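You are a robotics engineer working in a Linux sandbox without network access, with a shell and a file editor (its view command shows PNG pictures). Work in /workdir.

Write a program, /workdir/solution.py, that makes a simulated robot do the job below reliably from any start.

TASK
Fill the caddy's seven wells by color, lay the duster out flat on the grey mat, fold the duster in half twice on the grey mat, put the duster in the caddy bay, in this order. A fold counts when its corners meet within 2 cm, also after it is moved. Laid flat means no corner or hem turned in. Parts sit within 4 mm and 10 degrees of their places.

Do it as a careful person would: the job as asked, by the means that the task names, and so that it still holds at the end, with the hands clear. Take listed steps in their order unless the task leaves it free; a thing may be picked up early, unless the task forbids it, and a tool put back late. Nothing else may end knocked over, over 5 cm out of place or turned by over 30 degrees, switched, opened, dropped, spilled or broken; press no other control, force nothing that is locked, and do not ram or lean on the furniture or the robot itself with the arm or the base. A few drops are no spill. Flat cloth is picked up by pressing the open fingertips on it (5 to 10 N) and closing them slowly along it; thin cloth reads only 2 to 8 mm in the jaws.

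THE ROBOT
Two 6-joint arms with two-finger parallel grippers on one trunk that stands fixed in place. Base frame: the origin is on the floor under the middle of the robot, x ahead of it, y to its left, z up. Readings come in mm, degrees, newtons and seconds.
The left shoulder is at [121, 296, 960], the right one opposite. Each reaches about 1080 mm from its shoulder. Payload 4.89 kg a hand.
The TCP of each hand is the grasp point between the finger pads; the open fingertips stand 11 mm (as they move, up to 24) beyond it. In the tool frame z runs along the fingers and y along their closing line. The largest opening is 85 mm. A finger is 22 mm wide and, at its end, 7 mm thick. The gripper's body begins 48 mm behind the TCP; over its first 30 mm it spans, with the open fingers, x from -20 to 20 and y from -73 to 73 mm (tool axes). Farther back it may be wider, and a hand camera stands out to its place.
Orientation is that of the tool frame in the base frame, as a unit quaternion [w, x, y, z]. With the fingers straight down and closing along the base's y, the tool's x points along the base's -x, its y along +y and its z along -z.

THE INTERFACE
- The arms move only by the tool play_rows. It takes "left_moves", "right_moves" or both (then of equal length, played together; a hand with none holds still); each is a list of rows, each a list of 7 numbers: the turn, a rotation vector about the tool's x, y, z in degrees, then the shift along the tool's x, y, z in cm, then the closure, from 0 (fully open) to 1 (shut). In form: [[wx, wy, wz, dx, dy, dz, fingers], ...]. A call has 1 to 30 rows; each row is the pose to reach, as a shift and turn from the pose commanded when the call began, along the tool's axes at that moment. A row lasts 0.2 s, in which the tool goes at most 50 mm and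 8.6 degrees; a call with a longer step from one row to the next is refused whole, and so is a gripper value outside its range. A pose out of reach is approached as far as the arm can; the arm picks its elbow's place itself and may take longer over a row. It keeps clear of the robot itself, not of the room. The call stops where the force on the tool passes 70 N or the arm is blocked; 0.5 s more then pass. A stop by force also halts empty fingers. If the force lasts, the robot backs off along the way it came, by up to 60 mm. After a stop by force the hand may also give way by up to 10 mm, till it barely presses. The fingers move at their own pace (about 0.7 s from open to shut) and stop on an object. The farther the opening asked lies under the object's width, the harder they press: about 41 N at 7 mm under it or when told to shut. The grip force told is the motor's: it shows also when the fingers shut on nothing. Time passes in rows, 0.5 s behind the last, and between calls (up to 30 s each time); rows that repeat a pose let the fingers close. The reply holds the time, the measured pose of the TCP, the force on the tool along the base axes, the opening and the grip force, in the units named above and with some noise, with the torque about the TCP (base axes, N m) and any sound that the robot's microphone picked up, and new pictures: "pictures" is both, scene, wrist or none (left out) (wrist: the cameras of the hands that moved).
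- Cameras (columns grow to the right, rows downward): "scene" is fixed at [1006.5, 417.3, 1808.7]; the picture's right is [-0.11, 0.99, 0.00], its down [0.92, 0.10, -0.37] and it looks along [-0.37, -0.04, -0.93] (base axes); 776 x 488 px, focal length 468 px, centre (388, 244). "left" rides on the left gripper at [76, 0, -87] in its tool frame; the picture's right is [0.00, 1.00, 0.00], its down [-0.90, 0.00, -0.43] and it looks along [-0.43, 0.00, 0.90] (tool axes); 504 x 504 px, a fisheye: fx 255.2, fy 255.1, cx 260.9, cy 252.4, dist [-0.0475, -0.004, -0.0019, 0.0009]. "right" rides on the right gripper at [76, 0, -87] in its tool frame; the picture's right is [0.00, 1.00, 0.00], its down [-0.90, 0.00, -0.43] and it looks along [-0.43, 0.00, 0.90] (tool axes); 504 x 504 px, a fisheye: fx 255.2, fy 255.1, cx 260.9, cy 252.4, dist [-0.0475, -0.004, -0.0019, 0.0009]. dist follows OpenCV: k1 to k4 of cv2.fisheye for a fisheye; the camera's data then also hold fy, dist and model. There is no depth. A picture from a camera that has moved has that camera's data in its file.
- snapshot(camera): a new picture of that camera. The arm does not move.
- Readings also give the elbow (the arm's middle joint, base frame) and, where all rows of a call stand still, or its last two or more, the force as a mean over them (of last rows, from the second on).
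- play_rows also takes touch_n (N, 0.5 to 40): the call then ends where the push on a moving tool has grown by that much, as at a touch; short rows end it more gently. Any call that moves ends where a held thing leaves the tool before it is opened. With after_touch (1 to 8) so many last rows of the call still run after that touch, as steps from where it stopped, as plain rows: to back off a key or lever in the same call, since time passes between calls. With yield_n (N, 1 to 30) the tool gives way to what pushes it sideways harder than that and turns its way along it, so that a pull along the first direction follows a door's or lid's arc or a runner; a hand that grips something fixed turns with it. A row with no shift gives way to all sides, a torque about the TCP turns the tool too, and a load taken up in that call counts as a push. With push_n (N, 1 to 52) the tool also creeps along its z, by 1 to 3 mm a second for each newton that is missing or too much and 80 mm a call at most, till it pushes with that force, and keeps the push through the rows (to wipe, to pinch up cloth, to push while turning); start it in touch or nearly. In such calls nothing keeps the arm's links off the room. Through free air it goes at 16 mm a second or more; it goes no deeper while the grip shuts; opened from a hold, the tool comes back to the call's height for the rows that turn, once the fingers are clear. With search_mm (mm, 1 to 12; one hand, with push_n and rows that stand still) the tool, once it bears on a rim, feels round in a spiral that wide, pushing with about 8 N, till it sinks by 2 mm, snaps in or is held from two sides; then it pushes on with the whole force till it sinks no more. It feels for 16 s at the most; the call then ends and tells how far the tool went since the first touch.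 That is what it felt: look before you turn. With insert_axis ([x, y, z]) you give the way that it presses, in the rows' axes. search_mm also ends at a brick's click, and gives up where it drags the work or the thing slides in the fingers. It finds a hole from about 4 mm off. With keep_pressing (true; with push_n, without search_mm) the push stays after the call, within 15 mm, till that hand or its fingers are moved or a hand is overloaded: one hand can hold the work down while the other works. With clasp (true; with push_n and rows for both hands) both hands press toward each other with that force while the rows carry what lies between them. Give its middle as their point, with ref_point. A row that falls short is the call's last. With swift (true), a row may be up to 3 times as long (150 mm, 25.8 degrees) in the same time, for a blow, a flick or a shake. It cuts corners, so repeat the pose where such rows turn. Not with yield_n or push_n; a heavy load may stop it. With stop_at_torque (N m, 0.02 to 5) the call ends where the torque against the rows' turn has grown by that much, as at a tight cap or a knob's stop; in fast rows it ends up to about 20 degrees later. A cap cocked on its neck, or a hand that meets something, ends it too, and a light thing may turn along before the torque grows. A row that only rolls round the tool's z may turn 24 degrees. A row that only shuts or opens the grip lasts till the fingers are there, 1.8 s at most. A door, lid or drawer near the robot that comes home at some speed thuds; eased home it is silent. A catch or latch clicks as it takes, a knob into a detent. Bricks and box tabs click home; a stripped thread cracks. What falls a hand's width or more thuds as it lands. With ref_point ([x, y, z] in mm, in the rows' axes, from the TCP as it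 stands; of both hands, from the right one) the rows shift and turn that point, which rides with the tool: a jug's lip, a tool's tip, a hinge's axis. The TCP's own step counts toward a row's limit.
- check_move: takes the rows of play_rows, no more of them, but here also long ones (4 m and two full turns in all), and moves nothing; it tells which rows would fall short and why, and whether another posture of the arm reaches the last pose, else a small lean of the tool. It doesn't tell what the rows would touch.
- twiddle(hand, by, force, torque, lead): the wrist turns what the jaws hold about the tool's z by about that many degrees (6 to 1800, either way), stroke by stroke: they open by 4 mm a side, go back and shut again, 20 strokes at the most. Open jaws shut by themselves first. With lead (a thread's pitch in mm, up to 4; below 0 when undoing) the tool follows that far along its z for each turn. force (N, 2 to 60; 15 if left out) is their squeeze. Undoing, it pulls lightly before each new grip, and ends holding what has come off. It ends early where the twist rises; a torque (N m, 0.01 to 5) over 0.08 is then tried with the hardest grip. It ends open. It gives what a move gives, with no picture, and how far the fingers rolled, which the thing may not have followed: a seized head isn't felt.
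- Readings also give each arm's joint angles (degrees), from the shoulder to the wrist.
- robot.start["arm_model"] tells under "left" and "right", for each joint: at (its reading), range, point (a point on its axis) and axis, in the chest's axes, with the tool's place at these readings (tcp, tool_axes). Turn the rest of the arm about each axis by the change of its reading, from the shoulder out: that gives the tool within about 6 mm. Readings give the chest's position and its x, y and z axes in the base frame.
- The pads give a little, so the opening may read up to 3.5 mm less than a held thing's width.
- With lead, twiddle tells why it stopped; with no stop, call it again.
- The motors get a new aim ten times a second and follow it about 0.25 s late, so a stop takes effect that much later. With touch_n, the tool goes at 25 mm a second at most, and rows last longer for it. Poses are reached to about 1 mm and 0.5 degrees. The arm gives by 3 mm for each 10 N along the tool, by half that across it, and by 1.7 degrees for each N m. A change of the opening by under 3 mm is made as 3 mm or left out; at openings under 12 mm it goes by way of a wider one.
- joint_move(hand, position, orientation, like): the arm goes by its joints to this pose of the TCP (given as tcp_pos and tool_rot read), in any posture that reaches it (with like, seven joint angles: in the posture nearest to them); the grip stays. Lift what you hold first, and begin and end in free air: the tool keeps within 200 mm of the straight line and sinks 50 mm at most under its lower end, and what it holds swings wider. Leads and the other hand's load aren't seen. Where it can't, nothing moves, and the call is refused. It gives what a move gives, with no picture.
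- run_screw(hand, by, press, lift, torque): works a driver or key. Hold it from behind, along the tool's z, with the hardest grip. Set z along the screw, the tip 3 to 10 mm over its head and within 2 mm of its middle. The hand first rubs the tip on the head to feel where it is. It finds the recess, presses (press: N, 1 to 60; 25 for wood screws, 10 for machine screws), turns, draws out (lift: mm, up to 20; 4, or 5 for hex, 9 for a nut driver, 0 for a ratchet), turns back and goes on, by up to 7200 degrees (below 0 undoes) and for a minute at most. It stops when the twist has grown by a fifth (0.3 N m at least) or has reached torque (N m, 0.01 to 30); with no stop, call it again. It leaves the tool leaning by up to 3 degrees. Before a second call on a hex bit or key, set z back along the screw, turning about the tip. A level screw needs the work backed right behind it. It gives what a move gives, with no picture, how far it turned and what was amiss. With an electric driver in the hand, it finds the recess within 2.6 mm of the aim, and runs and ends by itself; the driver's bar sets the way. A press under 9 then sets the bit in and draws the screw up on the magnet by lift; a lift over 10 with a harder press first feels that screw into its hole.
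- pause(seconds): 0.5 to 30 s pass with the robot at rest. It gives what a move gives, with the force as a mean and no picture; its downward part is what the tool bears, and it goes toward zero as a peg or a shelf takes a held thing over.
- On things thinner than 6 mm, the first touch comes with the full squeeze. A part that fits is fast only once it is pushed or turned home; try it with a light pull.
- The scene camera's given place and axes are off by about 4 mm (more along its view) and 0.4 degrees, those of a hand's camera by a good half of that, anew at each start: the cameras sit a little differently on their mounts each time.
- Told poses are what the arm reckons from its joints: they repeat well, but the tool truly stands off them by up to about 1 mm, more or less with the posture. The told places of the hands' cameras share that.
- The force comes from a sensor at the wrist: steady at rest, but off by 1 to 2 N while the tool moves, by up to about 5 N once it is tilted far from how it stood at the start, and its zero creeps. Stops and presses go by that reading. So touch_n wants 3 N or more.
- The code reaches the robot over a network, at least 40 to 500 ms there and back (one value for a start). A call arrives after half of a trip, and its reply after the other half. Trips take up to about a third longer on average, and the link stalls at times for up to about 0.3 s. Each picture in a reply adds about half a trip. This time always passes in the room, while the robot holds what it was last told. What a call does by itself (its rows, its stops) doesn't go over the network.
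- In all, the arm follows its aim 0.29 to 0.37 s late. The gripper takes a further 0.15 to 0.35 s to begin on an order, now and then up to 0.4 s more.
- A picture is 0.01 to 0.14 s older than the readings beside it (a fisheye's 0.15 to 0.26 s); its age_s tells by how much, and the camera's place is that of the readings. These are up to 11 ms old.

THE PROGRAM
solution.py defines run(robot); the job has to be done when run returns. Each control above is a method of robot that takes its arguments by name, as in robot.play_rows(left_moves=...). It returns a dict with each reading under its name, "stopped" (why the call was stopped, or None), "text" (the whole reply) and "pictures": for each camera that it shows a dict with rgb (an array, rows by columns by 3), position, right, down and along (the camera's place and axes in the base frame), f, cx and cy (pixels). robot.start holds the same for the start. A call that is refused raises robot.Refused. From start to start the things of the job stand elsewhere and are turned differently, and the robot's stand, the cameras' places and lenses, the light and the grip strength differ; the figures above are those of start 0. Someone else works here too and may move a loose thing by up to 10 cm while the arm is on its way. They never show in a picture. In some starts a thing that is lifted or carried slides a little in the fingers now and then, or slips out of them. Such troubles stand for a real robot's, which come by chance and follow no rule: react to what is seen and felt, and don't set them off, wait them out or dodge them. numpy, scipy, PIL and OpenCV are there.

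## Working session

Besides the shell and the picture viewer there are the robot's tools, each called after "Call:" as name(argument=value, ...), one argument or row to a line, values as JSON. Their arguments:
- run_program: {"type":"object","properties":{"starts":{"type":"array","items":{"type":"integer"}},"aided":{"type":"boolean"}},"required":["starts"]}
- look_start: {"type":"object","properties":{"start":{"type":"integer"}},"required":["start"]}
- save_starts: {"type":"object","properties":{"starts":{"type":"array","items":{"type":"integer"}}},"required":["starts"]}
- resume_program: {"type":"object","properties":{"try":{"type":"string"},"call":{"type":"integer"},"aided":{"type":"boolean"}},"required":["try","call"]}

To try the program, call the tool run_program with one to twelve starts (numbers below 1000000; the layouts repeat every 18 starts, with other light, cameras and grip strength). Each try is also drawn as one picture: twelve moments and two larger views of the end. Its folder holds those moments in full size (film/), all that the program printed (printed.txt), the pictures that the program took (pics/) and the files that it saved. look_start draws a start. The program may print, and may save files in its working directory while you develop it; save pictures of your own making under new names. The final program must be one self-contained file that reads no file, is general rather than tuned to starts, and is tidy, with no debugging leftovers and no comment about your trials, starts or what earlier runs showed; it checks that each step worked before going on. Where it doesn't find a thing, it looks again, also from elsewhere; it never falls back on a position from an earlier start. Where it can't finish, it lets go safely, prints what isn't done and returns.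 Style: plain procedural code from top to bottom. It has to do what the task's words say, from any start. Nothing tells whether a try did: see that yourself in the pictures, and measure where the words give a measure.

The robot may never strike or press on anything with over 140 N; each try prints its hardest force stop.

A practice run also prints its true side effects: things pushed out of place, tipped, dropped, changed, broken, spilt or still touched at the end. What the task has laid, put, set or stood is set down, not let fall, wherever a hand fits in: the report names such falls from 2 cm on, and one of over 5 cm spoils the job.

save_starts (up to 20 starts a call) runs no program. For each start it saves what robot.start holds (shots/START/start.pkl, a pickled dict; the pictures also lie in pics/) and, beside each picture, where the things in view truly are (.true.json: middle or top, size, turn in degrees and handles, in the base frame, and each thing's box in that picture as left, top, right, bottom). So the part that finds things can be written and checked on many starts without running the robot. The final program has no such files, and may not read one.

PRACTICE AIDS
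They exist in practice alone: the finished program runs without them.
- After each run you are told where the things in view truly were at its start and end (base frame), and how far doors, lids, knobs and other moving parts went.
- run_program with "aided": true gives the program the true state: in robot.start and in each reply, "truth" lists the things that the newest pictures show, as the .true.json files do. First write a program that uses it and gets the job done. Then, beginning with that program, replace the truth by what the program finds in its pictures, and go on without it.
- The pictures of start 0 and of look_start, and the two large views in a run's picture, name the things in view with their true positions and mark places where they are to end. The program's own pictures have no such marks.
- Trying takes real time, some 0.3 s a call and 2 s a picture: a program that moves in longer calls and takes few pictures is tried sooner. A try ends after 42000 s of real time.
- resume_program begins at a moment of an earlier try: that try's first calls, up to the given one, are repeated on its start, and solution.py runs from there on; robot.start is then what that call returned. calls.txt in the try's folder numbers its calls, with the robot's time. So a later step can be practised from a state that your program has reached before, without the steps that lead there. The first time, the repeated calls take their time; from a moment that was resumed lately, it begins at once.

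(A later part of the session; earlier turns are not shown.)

```bash
cd /workdir/dev; cat core.py kin.py
```

```text
import itertools

import cv2
import numpy as np
from scipy import ndimage
from scipy.optimize import least_squares, linear_sum_assignment
from scipy.spatial.transform import Rotation

HANDS = ('left', 'right')
UP = np.array([0.0, 0.0, 1.0])
LENS = np.array([76.0, 0.0, -87.0])        # hand camera, tool frame
TABLE, MAT_TOP = 720.0, 722.0
MAT_HALF = np.array([200.0, 220.0])
WALLS = np.array([715.0, 345.0])           # at the bench's end and behind it, from the mat's middle
ARM_RADIUS = 65.0
HAND_BULK = np.array([[85.0, 0.0, -92.0], [0.0, 62.0, -58.0], [0.0, -62.0, -58.0]])

S = {}                                     # robot, newest readings and what has been found


class Trouble(Exception):
    """A step that can't be finished."""


# ---------------------------------------------------------------- geometry

def unit(v):
    v = np.asarray(v, float)
    return v / (np.linalg.norm(v) + 1e-12)


def dist(a, b):
    return np.linalg.norm(np.asarray(a)[..., :2] - np.asarray(b)[..., :2], axis=-1)


def at(xy, z):
    return np.array([xy[0], xy[1], z], float)


def heading(deg):
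    return np.array([np.cos(np.radians(deg)), np.sin(np.radians(deg))])


def bearing(v):
    return float(np.degrees(np.arctan2(v[1], v[0])))


def wrap(deg):
    return (deg + 180.0) % 360.0 - 180.0


def axes(deg):
    """Rows: the x and y directions of a frame turned by `deg`."""
    return np.array([heading(deg), heading(deg + 90.0)])


def turn(axis, deg):
    x, y, z = unit(axis)
    K = np.array([[0.0, -z, y], [z, 0.0, -x], [-y, x, 0.0]])
    return np.eye(3) + np.sin(np.radians(deg)) * K + (1.0 - np.cos(np.radians(deg))) * K @ K


def tool_rot(yaw, tilt=0.0):
    """Fingers down, camera behind them as seen along `yaw`, fingertips swung forward by `tilt`."""
    return turn(UP, yaw) @ turn([0, 1, 0], 180.0 - tilt)


def reach_rot(yaw, tilt):
    """Fingertips swung toward `yaw` by `tilt`, with the camera above them."""
    return tool_rot(yaw + 180.0, -tilt)


# ---------------------------------------------------------------- readings and moves, in the bench's frame

def to_bench(p):
    return S['bench'] @ (np.asarray(p, float) - S['origin'])


def note(reply):
    S['now'].update({k: v for k, v in reply.items() if k != 'pictures'})
    return reply


def pose(hand):
    w, x, y, z = S['now'][hand + '_tool_rot']
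    return to_bench(S['now'][hand + '_tcp_pos']), S['bench'] @ Rotation.from_quat([x, y, z, w]).as_matrix()


def width(hand):
    return S['now'][hand + '_grip_width']


def force(hand):
    return S['bench'] @ S['now'][hand + '_force']


def closure(opening):
    return float(np.clip(1.0 - opening / 85.0, 0.0, 1.0))


def finger_length(opening):
    """How far the fingertips stand beyond the TCP."""
    return float(np.interp(opening, [0, 20, 42, 60, 85], [23.5, 23.3, 21.8, 18.5, 10.7]))


def sample(hand, stops, speed):
    """Poses and openings, one for each row, along straight legs through `stops` (place, rotation, opening, rows)."""
    p, R = pose(hand)
    w = S['opening'][hand]
    rows = []
    for stop in stops:
        q, Q, v, n = (old if new is None else new for old, new in zip((p, R, w, 1), (*stop, None, None, None)))
        spin = Rotation.from_matrix(R.T @ Q).as_rotvec()
        n = int(np.ceil(max(n, np.linalg.norm(q - p) / (0.2 * speed), np.degrees(np.linalg.norm(spin)) / 8.0)))
        rows += [(p + t * (q - p), R @ Rotation.from_rotvec(t * spin).as_matrix(), w + t * (v - w)) for t in np.arange(1, n + 1) / n]
        p, R, w = q, Q, v
    return rows


def play(tracks, **options):
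    """Plays the rows of one or both hands; tells whether they all ran."""
    n = max(len(track) for track in tracks.values())
    for first in range(0, n, 30):
        moves = {}
        for hand, track in tracks.items():
            p, R = pose(hand)
            rows = (track + [track[-1]] * n)[first:min(first + 30, n)]
            moves[hand + '_moves'] = [[*np.degrees(Rotation.from_matrix(R.T @ Q).as_rotvec()).tolist(), *(R.T @ (q - p) / 10).tolist(), closure(w)]
                                      for q, Q, w in rows]
            S['opening'][hand] = rows[-1][2]
        reply = note(S['robot'].play_rows(**moves, **options))
        if reply['stopped'] or 'short by' in reply['text']:
            if not options: log('SHORT', (reply['stopped'] or '')[:70], [l[-130:] for l in reply['text'].split('\n') if 'short by' in l]) #DBG
            return False
    return True


def move(hand, *stops, speed=220.0, **options):
    return play({hand: sample(hand, stops, speed)}, **options)


def placed(pic):
    """A picture with its camera's place and axes in the bench's frame."""
    return {**pic, 'position': to_bench(pic['position']), **{k: S['bench'] @ pic[k] for k in ('right', 'down', 'along')}}


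def snap(camera):
    pic = placed(note(S['robot'].snapshot(camera=camera))['pictures'][camera])
    pic['position'] = pic['position'] + S['lens_shift'][camera] @ [pic['right'], pic['down'], pic['along']]
    return pic


def begin(robot):
    S.update(robot=robot, now=dict(robot.start), origin=np.zeros(3), bench=np.eye(3), arms=read_arms(robot.start))
    S['opening'] = {hand: width(hand) for hand in HANDS}
    S['lens_shift'] = {camera: np.zeros(3) for camera in (*HANDS, 'scene')}


def read_arms(start):
    """Link lengths of both arms, from the arm model."""
    arms = {}
    for hand, model in start['arm_model'].items():
        pts = np.array(model['point']) + start['chest position']
        n = np.array(model['axis'][1])
        flat = lambda v: np.linalg.norm(v - (v @ n) * n)
        along = np.array(model['axis'][5])
        tool_z = np.array(model['axis'][6])
        wrist = pts[5] + ((pts[6] - pts[5]) @ along) * along
        arms[hand] = dict(base=pts[0], side=(wrist - pts[0]) @ n, upper=flat(pts[3] - pts[1]), fore=flat(pts[4] - pts[3]),
                          neck=flat(wrist - pts[4]), hand=abs((np.array(model['tcp']) + start['chest position'] - wrist) @ tool_z))
    return arms


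def posture(hand, p, R):
    """Spare reach (mm), roll of the last joint (degrees) and the arm's joints as points, elbow up."""
    arm = S['arms'][hand]
    base = to_bench(arm['base'])
    wrist = p - arm['hand'] * R[:, 2]
    d = wrist - base
    phi = np.arctan2(d[1], d[0]) - np.arcsin(np.clip(arm['side'] / np.hypot(d[0], d[1]), -1, 1))
    out, n = np.array([np.cos(phi), np.sin(phi), 0.0]), np.array([-np.sin(phi), np.cos(phi), 0.0])
    u = unit(np.cross(R[:, 2], n))
    e = wrist - arm['neck'] * u - base
    r, h = e @ out, e[2]
    span = np.hypot(r, h)
    a, b = arm['upper'], arm['fore']
    rise = np.arctan2(h, r) + np.arccos(np.clip((a * a + span * span - b * b) / (2 * a * span), -1, 1))
    elbow = base + a * (np.cos(rise) * out + np.sin(rise) * UP)
    roll = np.degrees(np.arctan2(R[:, 1] @ -u, R[:, 0] @ -u))
    return a + b - span, roll, [base, elbow, base + r * out + h * UP, wrist - arm['neck'] * u, wrist, p]


def travel(hand, p, R, opening=None, speed=240.0):
    """To a pose through free air, round the arm's own shoulder, rolling the way that the last joint allows."""
    p0, R0 = pose(hand)
    r0, r1 = posture(hand, p0, R0)[1], posture(hand, p, R)[1]
    outward = lambda q, z: at(q - S['arms'][hand]['hand'] * z - shoulder(hand), 0.0)
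    nearest = min(380.0, *(np.linalg.norm(outward(q, Q[:, 2])) for q, Q in ((p0, R0), (p, R))))
    n = int(max(abs(r1 - r0) / 24.0, dist(p, p0) / 144.0)) + 1
    stops = []
    for t in np.arange(1, n) / n:
        q, z = p0 + t * (p - p0), unit(R0[:, 2] + t * (R[:, 2] - R0[:, 2]))
        q += max(nearest - np.linalg.norm(outward(q, z)), 0.0) * unit(outward(q, z))
        y = unit(np.cross(z, [1.0, 0.0, 0.0]))
        Q = np.column_stack([np.cross(y, z), y, z])
        stops.append((q, Q @ turn(UP, posture(hand, q, Q)[1] - r0 - t * (r1 - r0)), opening))
    return move(hand, *stops, (p, R, opening), speed=speed)


def margin(hand, p, R):
    """How far (mm) a pose stays from the arm's limits and from the walls."""
    spare, roll, joints = posture(hand, p, R)
    arm = np.array(joints[1:5])[:, :2] + ARM_RADIUS
    bulk = (p + HAND_BULK @ R.T)[:, :2] + 22.0
    return min(spare - 6.0, 2.0 * (169.0 - abs(roll)), np.min(WALLS - arm), np.min(WALLS - bulk))


def shoulder(hand):
    return to_bench(S['arms'][hand]['base'])


def park(hand, wider=0.0):
    """Draws a hand back from the bench, out of the other's way and of the scene camera's view."""
    yaw = wider + (130.0 if hand == 'left' else 90.0)
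    p = at(shoulder(hand)[:2] + 420.0 * heading(yaw), 1050.0)
    if np.linalg.norm(pose(hand)[0] - p) > 20.0:
        travel(hand, p, tool_rot(yaw))


def look(hand):
    move(hand, (None, None, None, 1))
    return snap(hand)


def look_from(hand, spot, height, opening=None):
    """A picture of the hand's camera from about this place, the camera above the fingers."""
    ahead = bearing(spot[:2] - shoulder(hand)[:2])
    side = 1.0 if posture(hand, *pose(hand))[1] > -90.0 else -1.0
    options = []
    for short in (0.0, 60.0, 120.0, 200.0):
        for tilt in (12.0, 24.0):
            for yaw in ahead + np.arange(-90.0, 91.0, 10.0):
                R = reach_rot(yaw, tilt)
                p = at(spot[:2] - (0.25 * (height - TABLE) + short) * heading(yaw), height) - R @ LENS
                roll = posture(hand, p, R)[1]
                if margin(hand, p, R) > 0:
                    options.append((short + tilt + abs(yaw - ahead) / 3 + 40 * (roll * side < 0), p, R))
    if not options:
        raise Trouble('a place on the bench is out of sight')
    travel(hand, *min(options, key=lambda o: o[0])[1:], opening)
    return look(hand)
```

```bash
cd /workdir/dev; cat see.py
```

```text
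def project(pic, points):
    """Pixels of points given in the base frame."""
    d = np.asarray(points, float) - pic['position']
    x, y, z = d @ pic['right'], d @ pic['down'], d @ pic['along']
    if pic.get('model') == 'fisheye':
        r = np.hypot(x, y) + 1e-9
        t = np.arctan2(r, z)
        k = np.polyval([*pic['dist'][::-1], 1.0], t * t) * t / r
        k = np.where(t < 1.08, k, 1e3)
    else:
        k = 1.0 / np.maximum(z, 1e-3)
    return np.stack([pic['cx'] + pic['f'] * k * x, pic['cy'] + pic.get('fy', pic['f']) * k * y], -1)


def colours(pic, xy, z):
    """What the picture shows at a grid of places at height z; NaN out of view."""
    uv = project(pic, np.dstack([xy, np.broadcast_to(z, xy.shape[:2])])).astype(np.float32)
    return cv2.remap(pic['rgb'].astype(np.float32), uv[..., 0], uv[..., 1], cv2.INTER_LINEAR, borderValue=(np.nan,) * 3)


def tone(rgb):
    return np.log(rgb + 25.0)


def fit_ring(pic, centre, z, radius, slack=3.0):
    """Centre, radius and edge share of the round edge nearest to a guess."""
    centre = np.array(centre[:2], float)
    rays = heading(np.arange(0, 360, 5.0)).T
    for reach in (slack, 1.5):
        radii = radius + np.arange(-reach - 0.5, reach + 0.6, 0.125)
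        patch = np.nan_to_num(np.sqrt(colours(pic, centre + rays[:, None] * radii[None, :, None], z)))
        edge = np.linalg.norm(patch[:, 8:] - patch[:, :-8], axis=2)
        edge = cv2.GaussianBlur(edge, (7, 1), 1.5)
        found, strength = radii[4:-4][edge.argmax(1)], edge.max(1)
        A = np.column_stack([rays, np.ones(len(rays))])
        trust = np.minimum(strength / 1.0, 1.0)
        fit = np.array([0.0, 0.0, np.median(found)])
        for scale in (reach, 1.0, 0.5, 0.3, 0.3, 0.3):
            w = trust / (1 + ((A @ fit - found) / scale) ** 2) + 1e-6
            fit = np.linalg.lstsq(A * w[:, None], found * w, rcond=None)[0]
        centre, radius = centre + fit[:2], fit[2]
    return centre, radius, float(np.mean((abs(A @ fit - found) < 0.6) & (strength > 0.25)))


def plan_grid(centre, half, step, yaw=0.0):
    """Places of a top view's pixels: columns along the frame's x, rows along its y."""
    xs, ys = (np.arange(-round(h / step), round(h / step) + 1) * step for h in half)
    return np.asarray(centre[:2], float) + np.dstack(np.meshgrid(xs, ys)) @ axes(yaw)


def contrast(image, blur):
    """Light and dark against the surroundings, from -1 to 1; 0 out of view."""
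    grey = tone(image.mean(2))
    seen = np.isfinite(grey).astype(np.float32)
    grey = np.nan_to_num(grey)
    around = cv2.GaussianBlur(grey, (0, 0), blur) / (cv2.GaussianBlur(seen, (0, 0), blur) + 1e-6)
    return (np.tanh((grey - around) / 0.15) * seen).astype(np.float32)


def best_match(field, grid, pattern, yaws):
    """Score, place and turn at which a pattern fits a top view best."""
    side = int(np.hypot(*pattern.shape)) // 2
    middle = (np.array(pattern.shape[::-1]) - 1) / 2
    best = (-1.0, None, None)
    for yaw in yaws:
        A = axes(yaw).T
        turned = cv2.warpAffine(pattern, np.column_stack([A, side - A @ middle]), (2 * side + 1, 2 * side + 1))
        score = cv2.filter2D(field, -1, turned, borderType=cv2.BORDER_CONSTANT) / np.sum(pattern ** 2)
        spot = np.unravel_index(score.argmax(), score.shape)
        best = max(best, (float(score[spot]), grid[spot], float(yaw)), key=lambda b: b[0])
    return best


def mat_edges(pic, centre, yaw, slack):
    """Points on the mat's outline near a guess of it, with the outward direction there."""
    along = np.linspace(-0.9, 0.9, 30)
    sides = np.array([[1.0, 0.0], [0.0, 1.0], [-1.0, 0.0], [0.0, -1.0]])
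    spots = np.concatenate([(side + along[:, None] * side[::-1]) * MAT_HALF for side in sides]) @ axes(yaw) + centre
    outward = np.repeat(sides, len(along), axis=0)
    steps = np.arange(-slack - 3, slack + 3.1, 0.5)
    strip = colours(pic, spots[:, None] + (outward @ axes(yaw))[:, None] * steps[None, :, None], MAT_TOP).mean(2)
    rise = cv2.GaussianBlur(np.nan_to_num(strip[:, 12:] - strip[:, :-12]), (9, 1), 2.0)
    good = (rise.max(1) > 25) & np.isfinite(strip).all(1)
    return (spots + outward @ axes(yaw) * steps[6:-6][rise.argmax(1)][:, None])[good], outward[good]


def fit_mat(pic, centre, yaw):
    """The mat's middle, turn and apparent scale from its outline, and the share of the outline that fits."""
    for slack in (14.0, 6.0):
        points, outward = mat_edges(pic, centre, yaw, slack)
        if len(points) < 20:
            return centre, yaw, 1.0, 0.0
        miss = lambda v: np.sum((points - v[:2]) @ axes(v[2]).T * outward, 1) - abs(outward) @ MAT_HALF * v[3]
        fit = least_squares(miss, [*centre, yaw, 1.0], loss='cauchy', f_scale=1.5).x
        centre, yaw = fit[:2], fit[2]
    return centre, yaw, fit[3], np.sum(abs(miss(fit)) < 2.5) / 120


def find_mat(pic):
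    grid = plan_grid((750.0, 150.0), (600.0, 800.0), 6.0)
    drawn = np.where((abs(plan_grid((0, 0), MAT_HALF + 36, 6.0)) < MAT_HALF).all(2), 60.0, 160.0)
    _, centre, yaw = best_match(contrast(colours(pic, grid, MAT_TOP), 3.0), grid, contrast(drawn[..., None], 3.0), np.arange(0, 180, 3))
    return fit_mat(pic, centre, yaw if heading(yaw + 90.0) @ centre > 0 else yaw - 180.0)


def without_hand(pic):
    """A hand camera's picture with the rows that show the fingers blanked."""
    rgb = pic['rgb'].astype(np.float32)
    rgb[int(pic['cy']) + 14:] = np.nan
    return {**pic, 'rgb': rgb}


def true_up(hand, pic):
    """Corrects the hand camera's sideways place by the seam between the shut fingers: a dark line with like pads on both sides."""
    p, R = pose(hand)
    across, along = np.meshgrid(np.arange(-15.0, 15.0, 0.1), np.arange(-2.0, 16.0))
    points = p + np.dstack([np.full_like(across, 11.0), across, along]) @ R.T
    profile = ndimage.gaussian_filter1d(tone(colours(pic, points[..., :2], points[..., 2])).mean((0, 2)), 3.0)
    around = np.lib.stride_tricks.sliding_window_view(profile, 141)
    dip = np.minimum(around[:, 45], around[:, 95]) - around[:, 70] - abs(around - around[:, ::-1]).mean(1)
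    if dip.max() > 0.1:
        S['lens_shift'][hand][0] -= across[0, 70 + dip.argmax()]
    log('true_up', hand, dip.max().round(2), S['lens_shift'][hand][0].round(1)) #DBG


def colour_gap(a, b, shade=0.4):
    """Difference of two tones, in which light and shade count by this share only."""
    d = a - b
    return np.linalg.norm(d - (1.0 - shade) * d.mean(-1, keepdims=True), axis=-1)
```

```bash
cd /workdir/dev; sed -n 1,400p cloth.py
```

```text
# ---------------------------------------------------------------- seeing the duster

SIDE = 298.0                               # of the flat duster
EDGE = -260.0                              # of the bench, from the mat's middle
OVERHANG = 17.0                            # lets the fingers take the duster by its faces
PIN = 24.5                                 # from a fold to the finger that holds the cloth down beside it
NEAREST_PINCH = 385.0                      # to a shoulder: a folded arm doesn't press evenly


def yellowness(rgb):
    return np.nan_to_num((rgb[..., :2].min(-1) - rgb[..., 2]) / (rgb[..., :2].max(-1) + 20.0))


def disc(radius):
    return cv2.getStructuringElement(cv2.MORPH_ELLIPSE, (2 * radius + 1, 2 * radius + 1))


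def duster_outline(pic, z=MAT_TOP + 2.0, second=None):
    """Points 1 mm apart round the largest strongly yellow patch of the bench, counter-clockwise; None if there is none.
    A second picture fills in what is out of the first one's view."""
    grid = plan_grid((130.0, 10.0), (560.0, 330.0), 1.0)
    plan = colours(pic, grid, z)
    yellow = cv2.GaussianBlur(yellowness(np.where(np.isnan(plan), colours(second, grid, z), plan) if second else plan), (0, 0), 1.0)
    if np.sum(yellow > 0.36) < 1500:
        return None
    level = np.percentile(yellow[yellow > 0.36], 75)
    core = cv2.morphologyEx(np.uint8(yellow > 0.66 * level), cv2.MORPH_OPEN, disc(2))
    mask = cv2.morphologyEx(cv2.dilate(core, disc(4)) & (yellow > 0.42 * level), cv2.MORPH_CLOSE, disc(2))
    rings = cv2.findContours(mask, cv2.RETR_EXTERNAL, cv2.CHAIN_APPROX_NONE)[0]
    if not rings:
        return None
    column, row = max(rings, key=cv2.contourArea)[::-1, 0].T
    ring = ndimage.gaussian_filter1d(grid[row, column], 1.5, axis=0, mode='wrap')
    run = np.cumsum(dist(ring, np.roll(ring, 1, 0)))
    return np.column_stack([np.interp(np.arange(run[-1]), run, c, period=run[-1]) for c in ring.T])


def share(ring):
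    """How much of the flat duster an outline covers."""
    return cv2.contourArea(np.float32(ring)) / SIDE ** 2


def cross(a, b):
    return a[..., 0] * b[..., 1] - a[..., 1] * b[..., 0]


def stretch(ring, first, last):
    return np.roll(ring, -first, 0)[:(last - first) % len(ring) + 1]


def line_through(points):
    along, spot = cv2.fitLine(np.float32(points), cv2.DIST_HUBER, 1.0, 0.01, 0.01).reshape(2, 2).astype(float)
    return spot, along * np.sign(along @ (points[-1] - points[0]) + 1e-9)


def meeting(a, b):
    return a[0] + a[1] * cross(b[0] - a[0], b[1]) / (cross(a[1], b[1]) + 1e-9)


def four_corners(ring):
    """Where the four sides of a roughly square-cornered outline meet, counter-clockwise."""
    marks = np.sort(cv2.convexHull(np.float32(ring[::4]), returnPoints=False)[:, 0]) * 4
    hull = ring[marks]
    spans = cross(hull[None, :, None] - hull[:, None, None], hull[None, None, :] - hull[:, None, None])
    i, j = np.unravel_index((spans.max(2) - spans.min(2)).argmax(), spans.shape[:2])
    marks = np.sort(marks[[i, spans[i, j].argmin(), j, spans[i, j].argmax()]])
    sides = [stretch(ring, a, b) for a, b in zip(marks, np.roll(marks, -1))]
    lines = [line_through(side[len(side) // 12:len(side) - len(side) // 12]) for side in sides]
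    return np.array([meeting(lines[k - 1], lines[k]) for k in range(4)])


def side_lengths(ring):
    quad = four_corners(ring)
    return dist(quad, np.roll(quad, -1, 0))


def likely_corners(ring):
    """Points of an outline that may be corners of the cloth: how unlike one each is, its index, and the directions of its two hems."""
    onward, back = (np.roll(ring, -step, 0) - ring for step in (30, -30))
    angle = np.degrees(np.arctan2(cross(onward, back), np.sum(onward * back, 1))) % 360.0
    found = []
    for k in np.flatnonzero((ndimage.minimum_filter1d(angle, 61, mode='wrap') == angle) & (angle < 135.0)):
        hems = stretch(ring, k + 10, k + 70), stretch(ring, k - 70, k - 10)[::-1]
        lines = [line_through(hem) for hem in hems]
        bent = sum(abs(cross(hem - spot, along)).max() for hem, (spot, along) in zip(hems, lines))
        skew = abs(wrap(bearing(lines[1][1]) - bearing(lines[0][1]) - 90.0))
        found.append((min(bent / 5.0, 2.0) + skew / 15.0 + min(dist(meeting(*lines), ring[k]) / 15.0, 1.5), k, lines[0][1], lines[1][1]))
    return found


def hem_at(pic, spot, outward, reach=30.0):
    """Where the yellow ends on a line through `spot`."""
    grid = plan_grid(spot, (reach, 8.0), 0.5, bearing(outward))
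    profile = yellowness(colours(pic, grid, MAT_TOP + 1.0)).mean(0)
    return grid[16, np.convolve(profile, [-1, -1, -1, -1, 0, 1, 1, 1, 1], 'valid').argmax() + 4]


def survey():
    """The duster's outline with both hands drawn back; a hand's camera looks at what the scene camera misses."""
    for hand in HANDS + HANDS:
        park(hand)
    scene = snap('scene')
    ring, spots = duster_outline(scene), np.array([(0.0, -60.0), (300.0, -60.0), (0.0, 160.0), (300.0, 160.0), (-200.0, -150.0)])
    dbg_cloth('survey') #DBG
    if ring is not None:
        half = np.array(scene['rgb'].shape[1::-1]) / 2
        cut = ring[(abs(project(scene, np.insert(ring, 2, MAT_TOP, 1)) - half) > half - 3.0).any(1)]
        if not len(cut) and share(ring) > 0.08:
            return ring
        spots = [(cut if len(cut) else ring).mean(0) - [0.0, 30.0], *spots]
    for spot in spots:
        ring = duster_outline(scene, second=without_hand(look_from(S['lead'], spot, 1100.0, 0.0)))
        park(S['lead'])
        log('# second look') #DBG
        if ring is not None and share(ring) > 0.08:
            return ring
    raise Trouble('the duster is not to be seen')


def view_over(centre, yaw, height):
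    """A picture from above, taken along `yaw`, which makes it truest across that line."""
    hand, aside = S['lead'], 0.2 * (height - TABLE)
    views = [(at(centre + side * aside * heading(a), height) - rot(a, 8.0) @ LENS, rot(a, 8.0))
             for side, rot in ((-1.0, reach_rot), (1.0, tool_rot)) for a in (yaw, yaw + 180.0)]
    views = [view for view in views if margin(hand, *view) > 0.0]
    if views:
        travel(hand, *views[0], 0.0)
    return without_hand(look(hand) if views else look_from(hand, centre, height, 0.0))


# ---------------------------------------------------------------- planning for one or both hands

def tip_pose(tip, R, opening=0.0):
    """The TCP's place with the fingertips over `tip` and their lowest edge at its height."""
    return tip - finger_length(opening) * R[:, 2] + 11.0 * abs(R[2, 0]) * UP


def arm_gap(poses):
    """The least gap between the two arms, taken as chains of balls."""
    chains = []
    for hand, (p, R) in poses.items():
        base, elbow, fore, neck, wrist, _ = posture(hand, p, R)[2]
        side, flange = neck - fore, p - 110.0 * R[:, 2]
        links = [(base + side, elbow + side, 70.0), (elbow, fore, 50.0), (neck, wrist, 50.0), (wrist, flange, 50.0), (flange, p, 30.0), (flange, p + R @ LENS, 30.0)]
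        chains.append(np.concatenate([np.linspace([*a, radius], [*b, radius], 12) for a, b, radius in links]))
    a, b = chains[0][:, None], chains[-1]
    return np.min(np.linalg.norm(a[..., :3] - b[:, :3], axis=2) - a[..., 3] - b[:, 3]) if len(chains) > 1 else np.inf


def reaching(hand, tip, R, opening=0.0):
    """TCP and rotation that bring the fingertips to `tip`, swung outward as far as the reach asks for, and that swing
    (degrees; infinite if none does). Near the bench both fingertips stay at one height."""
    height, outward = tip[2] - MAT_TOP, np.cross(at(tip - shoulder(hand), 0.0), UP)
    pivots = [R[:, 1] * np.sign(R[:, 1] @ outward + 1e-9)] * int(height < 20.0) + [outward] * int(height > 10.0)
    for axis, swing in itertools.product(pivots, range(0, 58, 3)):
        Q = turn(axis, swing) @ R
        if min(margin(hand, tip_pose(tip + rise * UP, Q), Q) for rise in (0.0, 70.0 * (height < 20.0))) > 6.0:
            return tip_pose(tip, Q, opening), Q, swing
    return tip_pose(tip, R, opening), R, np.inf


def splayed(tip, yaw, other):
    """The tool's rotation along `yaw`, leaning away from the other hand's fingertips where they are close."""
    return tool_rot(yaw, np.clip((240.0 - dist(tip, other)) / 5.0, 0.0, 22.0) * np.sign(heading(yaw) @ (other - tip)[:2]))


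def plan_ways(ways):
    """Fingertip places and rotations along each hand's way, a list of places and closing directions that begins with the pinch;
    None if the arms can't go there."""
    choices = []
    for (hand, way), other in zip(ways.items(), reversed(ways.values())):
        choices.append([])
        for side in (90.0, -90.0):
            track = [(tip, splayed(tip, closing + side, near)) for (tip, closing), (near, _) in zip(way, other)]
            poses = [reaching(hand, *stop) for stop in track]
            swings, rolls = np.array([(swing, posture(hand, p, R)[1]) for p, R, swing in poses]).T
            if swings.max() < np.inf and np.all(abs(np.diff(rolls)) < 150.0) and dist(way[0][0], shoulder(hand)) > NEAREST_PINCH:
                above = poses[0][0] + 70.0 * UP, poses[0][1]
                choices[-1].append((swings.max() + 2 * swings[0] + abs(rolls).max() / 10, track, [above] + [stop[:2] for stop in poses]))
    for combination in sorted(itertools.product(*choices), key=lambda c: sum(choice[0] for choice in c)):
        if all(arm_gap(dict(zip(ways, poses))) > 12.0 for poses in zip(*[choice[2] for choice in combination])):
            return dict(zip(ways, [choice[1] for choice in combination]))
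    return None


def bar_ways(grips, route):
    """Ways for two hands that hold the ends of a line of cloth. `grips` gives each hand's pinch as place and closing direction,
    `route` the line's middle, height, bearing from the left hand to the right, and length."""
    ways = {}
    for hand, sign in zip(HANDS, (-0.5, 0.5)):
        xy, closing = grips[hand]
        ways[hand] = [(at(xy, MAT_TOP), closing)]
        across = 90.0 * round(wrap(closing - route[0][2]) / 90.0)
        ways[hand] += [(at(middle + sign * length * heading(yaw), MAT_TOP + z), yaw + across) for middle, z, yaw, length in route]
    return ways


def swung(grips, height, start, yaw):
    """A route that lifts a line of cloth to this height and takes it, turning, to a new place."""
    line = grips['right'][0] - grips['left'][0]
    middle, length = (grips['right'][0] + grips['left'][0]) / 2, np.linalg.norm(line)
    turning = wrap(yaw - bearing(line))
    steps = [(0.0, 60.0), (0.25, height), (0.5, height), (0.75, height), (1.0, height)]
    return [(middle + t * (start - middle), z, bearing(line) + t * turning, length) for t, z in steps]


# ---------------------------------------------------------------- handling cloth

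def together(*legs, speed=150.0, **options):
    """Moves hands in step. Each leg gives, by hand, (place, rotation, opening) and the least number of rows."""
    now = {hand: (*pose(hand), S['opening'][hand]) for stops, _ in legs for hand in stops}
    tracks = {hand: [] for hand in now}
    for stops, rows in legs:
        for hand, old in now.items():
            now[hand] = p, R, _ = [a if b is None else b for a, b in zip(old, (*stops.get(hand, ()), None, None, None))]
            rows = max(rows, np.linalg.norm(p - old[0]) / (0.2 * speed), np.degrees(Rotation.from_matrix(old[1].T @ R).magnitude()) / 8.0)
        for hand in now:
            tracks[hand].append((*now[hand], np.ceil(rows)))
    return play({hand: sample(hand, track, speed) for hand, track in tracks.items()}, **options)


def shifted(hands, shift):
    return {hand: (pose(hand)[0] + shift,) for hand in hands}


def opened(hands, opening):
    return {hand: (None, None, opening) for hand in hands}


def has_cloth(hands):
    return all(0.8 < width(hand) < 18.0 for hand in hands)


def press(grips, opening, push=7.5, floor=MAT_TOP):
    """Sets the open fingertips on the cloth, at a place and with a rotation for each hand."""
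    over = lambda z: {hand: (tip_pose(at(xy, floor + z), R, opening), R, opening) for hand, (xy, R) in grips.items()}
    together((over(22.0), 2), (over(7.0), 3))
    together((opened(grips, opening), 7), push_n=push)


def gather(hands, push=7.5):
    """Closes the pressed fingers slowly along the cloth and eases off."""
    if not together((opened(hands, 0.0), 9), ({}, 2), push_n=push) and 'force' not in (S['now']['stopped'] or ''):
        log('  GATHER CUT', S['now']['text'][:400].replace('\n', ' '), [S['now'][h + '_joint angles'] for h in hands]) #DBG
        together((opened(hands, 0.0), 1), ({}, 3), push_n=push)
    log('  gathered', [(round(force(hand)[2], 1), width(hand)) for hand in hands], S['now']['stopped'] or '') #DBG
    together((shifted(hands, 6.0 * UP), 2), ({}, 2))
    return has_cloth(hands)


def follow(tracks, first, last=None, speed=130.0):
    """Takes the held cloth along a part of the planned tracks, keeping each hand as far off its track as it is now.
    Tells whether the cloth is still in the fingers."""
    off = {hand: track[first - 1][1].T @ at(fingertips(hand) - track[first - 1][0], 0.0) for hand, track in tracks.items()}
    legs = [({hand: reaching(hand, tip + at(R @ off[hand], 0.0), R)[:2] for hand, (tip, R) in zip(tracks, stops)}, 1) for stops in zip(*tracks.values())]
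    arrived = together(*legs[first:last], speed=speed)
    if not arrived: log('LOST', [width(hand) for hand in HANDS]) #DBG
    return has_cloth(tracks) and (arrived or together(legs[first:last][-1], speed=speed) or has_cloth(tracks))


def fingertips(hand):
    p, R = pose(hand)
    return p + finger_length(S['opening'][hand]) * R[:, 2]


def rise_clear(hands):
    """Lifts the empty hands off the bench, drawing the right one aside where the arms would meet."""
    together((shifted(hands, 26.0 * UP), 3))
    (p, R), left = pose('right'), pose('left')
    if arm_gap({'left': left, 'right': (p + 70.0 * UP, R)}) < 25.0:
        aside = [p + at(120.0 * heading(yaw), 15.0) for yaw in range(0, 360, 30)]
        move('right', (max(aside, key=lambda q: min(arm_gap({'left': left, 'right': (q, R)}), 3.0 * margin('right', q, R))), R))
    together((shifted(hands, 35.0 * UP), 2))


def let_go(hands, opening=30.0):
    """Lays down whatever still hangs from the hands, opens and rises."""
    laden = [hand for hand in hands if S['opening'][hand] == 0.0 and has_cloth([hand]) and fingertips(hand)[2] > MAT_TOP + 50.0]
    if len(laden) == 1:
        hand, tip = laden[0], fingertips(laden[0])
        park(HANDS[hand == 'left'])
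        move(hand, reaching(hand, at([-90.0 if tip[0] > 40.0 else 170.0, -120.0], MAT_TOP + 20.0), pose(hand)[1])[:2], speed=130.0)
    elif laden:
        together((shifted(laden, (MAT_TOP + 25.0 - min(fingertips(hand)[2] for hand in laden)) * UP), 1), speed=130.0)
    hands = laden or hands
    together((opened(hands, opening), 3), ({}, 2))
    rise_clear(hands)


def iron(strokes, length=85.0, floor=MAT_TOP):
    """Holds the cloth down with one fingertip while the other slides outward over it, turning out what is turned in.
    `strokes` gives, by hand, the place that is held, the outward direction and the tool's rotation."""
    spread = lambda opening, z: {hand: (tip_pose(at(held + opening / 2 * outward, z[hand]), R, opening), R, opening) for hand, (held, outward, R) in strokes.items()}
    together((spread(14.0, dict.fromkeys(strokes, floor + 35.0)), 2))
    press({hand: (held + 7.0 * outward, R) for hand, (held, outward, R) in strokes.items()}, 14.0, 6.0, floor)
    level = {hand: fingertips(hand)[2] - 11.0 * abs(R[2, 0]) for hand, (_, _, R) in strokes.items()}
    together(*[(spread(opening, level), 1) for opening in np.linspace(18.0, length, int(length / 5))], ({}, 2), push_n=6.0)
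    log('  ironed', [(force(h).round().tolist(), width(h)) for h in strokes], S['now']['stopped'] or '') #DBG
    together((shifted(strokes, 8.0 * UP), 2), (shifted(strokes, 40.0 * UP), 1))


def level_spot(xy, R, opening, inward):
    """The nearest place inward where both fingertips stand on one side of the mat's edge."""
    for spot in xy + np.arange(0.0, 45.0, 3.0)[:, None] * inward:
        first, second = ((abs(spot + side * (opening / 2 + 3.0) * R[:2, 1]) < MAT_HALF).all() for side in (-1.0, 1.0))
        if first == second:
            return spot
    return xy


def arrive(poses):
    """Brings the hands to their poses one after the other; where the arms would meet on the way, in the other order."""
    for first in (S['lead'], *HANDS):
        order = sorted(poses, key=lambda hand: hand != first)
        if all(travel(hand, *poses[hand]) for hand in order):
            return True
        for hand in order[::-1] + order:
            park(hand)
    return False


def hover(tracks, opening):
    """Brings the hands over the pinches that their tracks begin with."""
    rotation = {hand: reaching(hand, *track[0])[1] for hand, track in tracks.items()}
    return arrive({hand: (tip_pose(tracks[hand][0][0] + 70.0 * UP, R), R, opening) for hand, R in rotation.items()})


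def pinch_corners(tracks, corners, opening):
    """Looks at each corner from close above, corrects the aim by what it sees, and pinches."""
    if not hover(tracks, 85.0):
        return False
    grips = {}
    for hand, (corner, inward) in corners.items():
        ring, R = duster_outline(look(hand)), reaching(hand, *tracks[hand][0])[1]
        near = [] if ring is None else ring[dist(ring, corner) < 28.0]
        if len(near) < 20:
            return False
        seen = near[np.argmin(near @ inward)]
        log('  corner', hand, corner, seen - corner) #DBG
        grips[hand] = level_spot(tracks[hand][0][0][:2] + seen - corner, R, opening, inward), R
    press(grips, opening)
    return gather(list(grips))


# ---------------------------------------------------------------- laying the duster flat

def room_to_pinch(xy):
    """Whether the open fingers find the bench here, clear of the caddy."""
    return not over_caddy(xy, 45.0) and xy[1] > EDGE + 22.0


def tip_grips(ring, toward):
    """Pinches at the likely corners of an outline, those farthest along `toward` first: the corner with its inward direction,
    and the pinch's place with its closing direction."""
    grips = []
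    for _, k, onward, back in sorted(likely_corners(ring), key=lambda c: c[0] - ring[c[1]] @ toward):
        for hem, across in itertools.permutations(sorted((onward, back), key=lambda along: -along @ toward)):
            grips.append(((ring[k], unit(onward + back)), (ring[k] + 31.0 * hem + 13.0 * across, bearing(hem))))
    return [grip for grip in grips if room_to_pinch(grip[1][0])]


def drag_by_corner(grips, goal, ahead, stops):
    """Takes the duster by the first corner in reach and draws it along `ahead` to the goal.
    `stops` are places on the way, as their distances before the goal and their heights."""
    hand = S['lead']
    for (held, (xy, closing)), turning in itertools.product(grips, (1.0, 0.5, 0.0)):
        trailing = closing + turning * wrap(bearing(-ahead) - bearing(held[1]))
        way = [(at(xy, MAT_TOP), closing), (at(xy + 25.0 * ahead, MAT_TOP + 60.0), closing)]
        way += [(at(goal - short * ahead, MAT_TOP + z), trailing) for short, z in (*stops, (30.0, 65.0), (-5.0, 35.0), (0.0, 18.0))]
        tracks = plan_ways({hand: way})
        if tracks:
            log('drag', held[0], round(closing), stops[0]) #DBG
            if pinch_corners(tracks, {hand: held}, 45.0):
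                follow(tracks, 1)
            let_go([hand], 45.0)
            return


def drag_onto_mat(ring):
    """Draws the duster low across the mat by one corner, which opens it out behind."""
    goal = np.array([-140.0, -10.0])
    ahead = unit(goal - ring.mean(0))
    drag_by_corner(tip_grips(ring, ahead / 40.0), goal, ahead, [(0.65 * dist(ring, goal).min(), 70.0)])


def lift_from_bay(ring):
    """Takes the duster back to the mat by a pinch near its last fold."""
    hand, bay = S['lead'], on_caddy(BAY)
    spot = bay + [np.clip(ring[abs(ring[:, 1] - bay[1]) < 10.0, 0].max() - bay[0] - 40.0, 0.0, 40.0), 0.0]
    stops = ((spot, 6.0, 0.0), (spot, 60.0, 0.0), (bay - [30.0, 0.0], 290.0, 0.0), ((260.0, -170.0), 290.0, 45.0),
             ((40.0, -190.0), 250.0, 90.0), ((30.0, -130.0), 150.0, 90.0), ((20.0, 30.0), 80.0, 90.0), ((20.0, 70.0), 20.0, 90.0))
    tracks = plan_ways({hand: [(at(xy, MAT_TOP + z), closing) for xy, z, closing in stops]})
    log('# lift', bool(tracks)) #DBG
    if tracks and hover(tracks, 43.0):
        press({hand: (spot, reaching(hand, *tracks[hand][0])[1])}, 43.0, floor=WELL_FLOOR + 4.0)
        if gather([hand]):
            follow(tracks, 1)
        let_go([hand], 45.0)
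```

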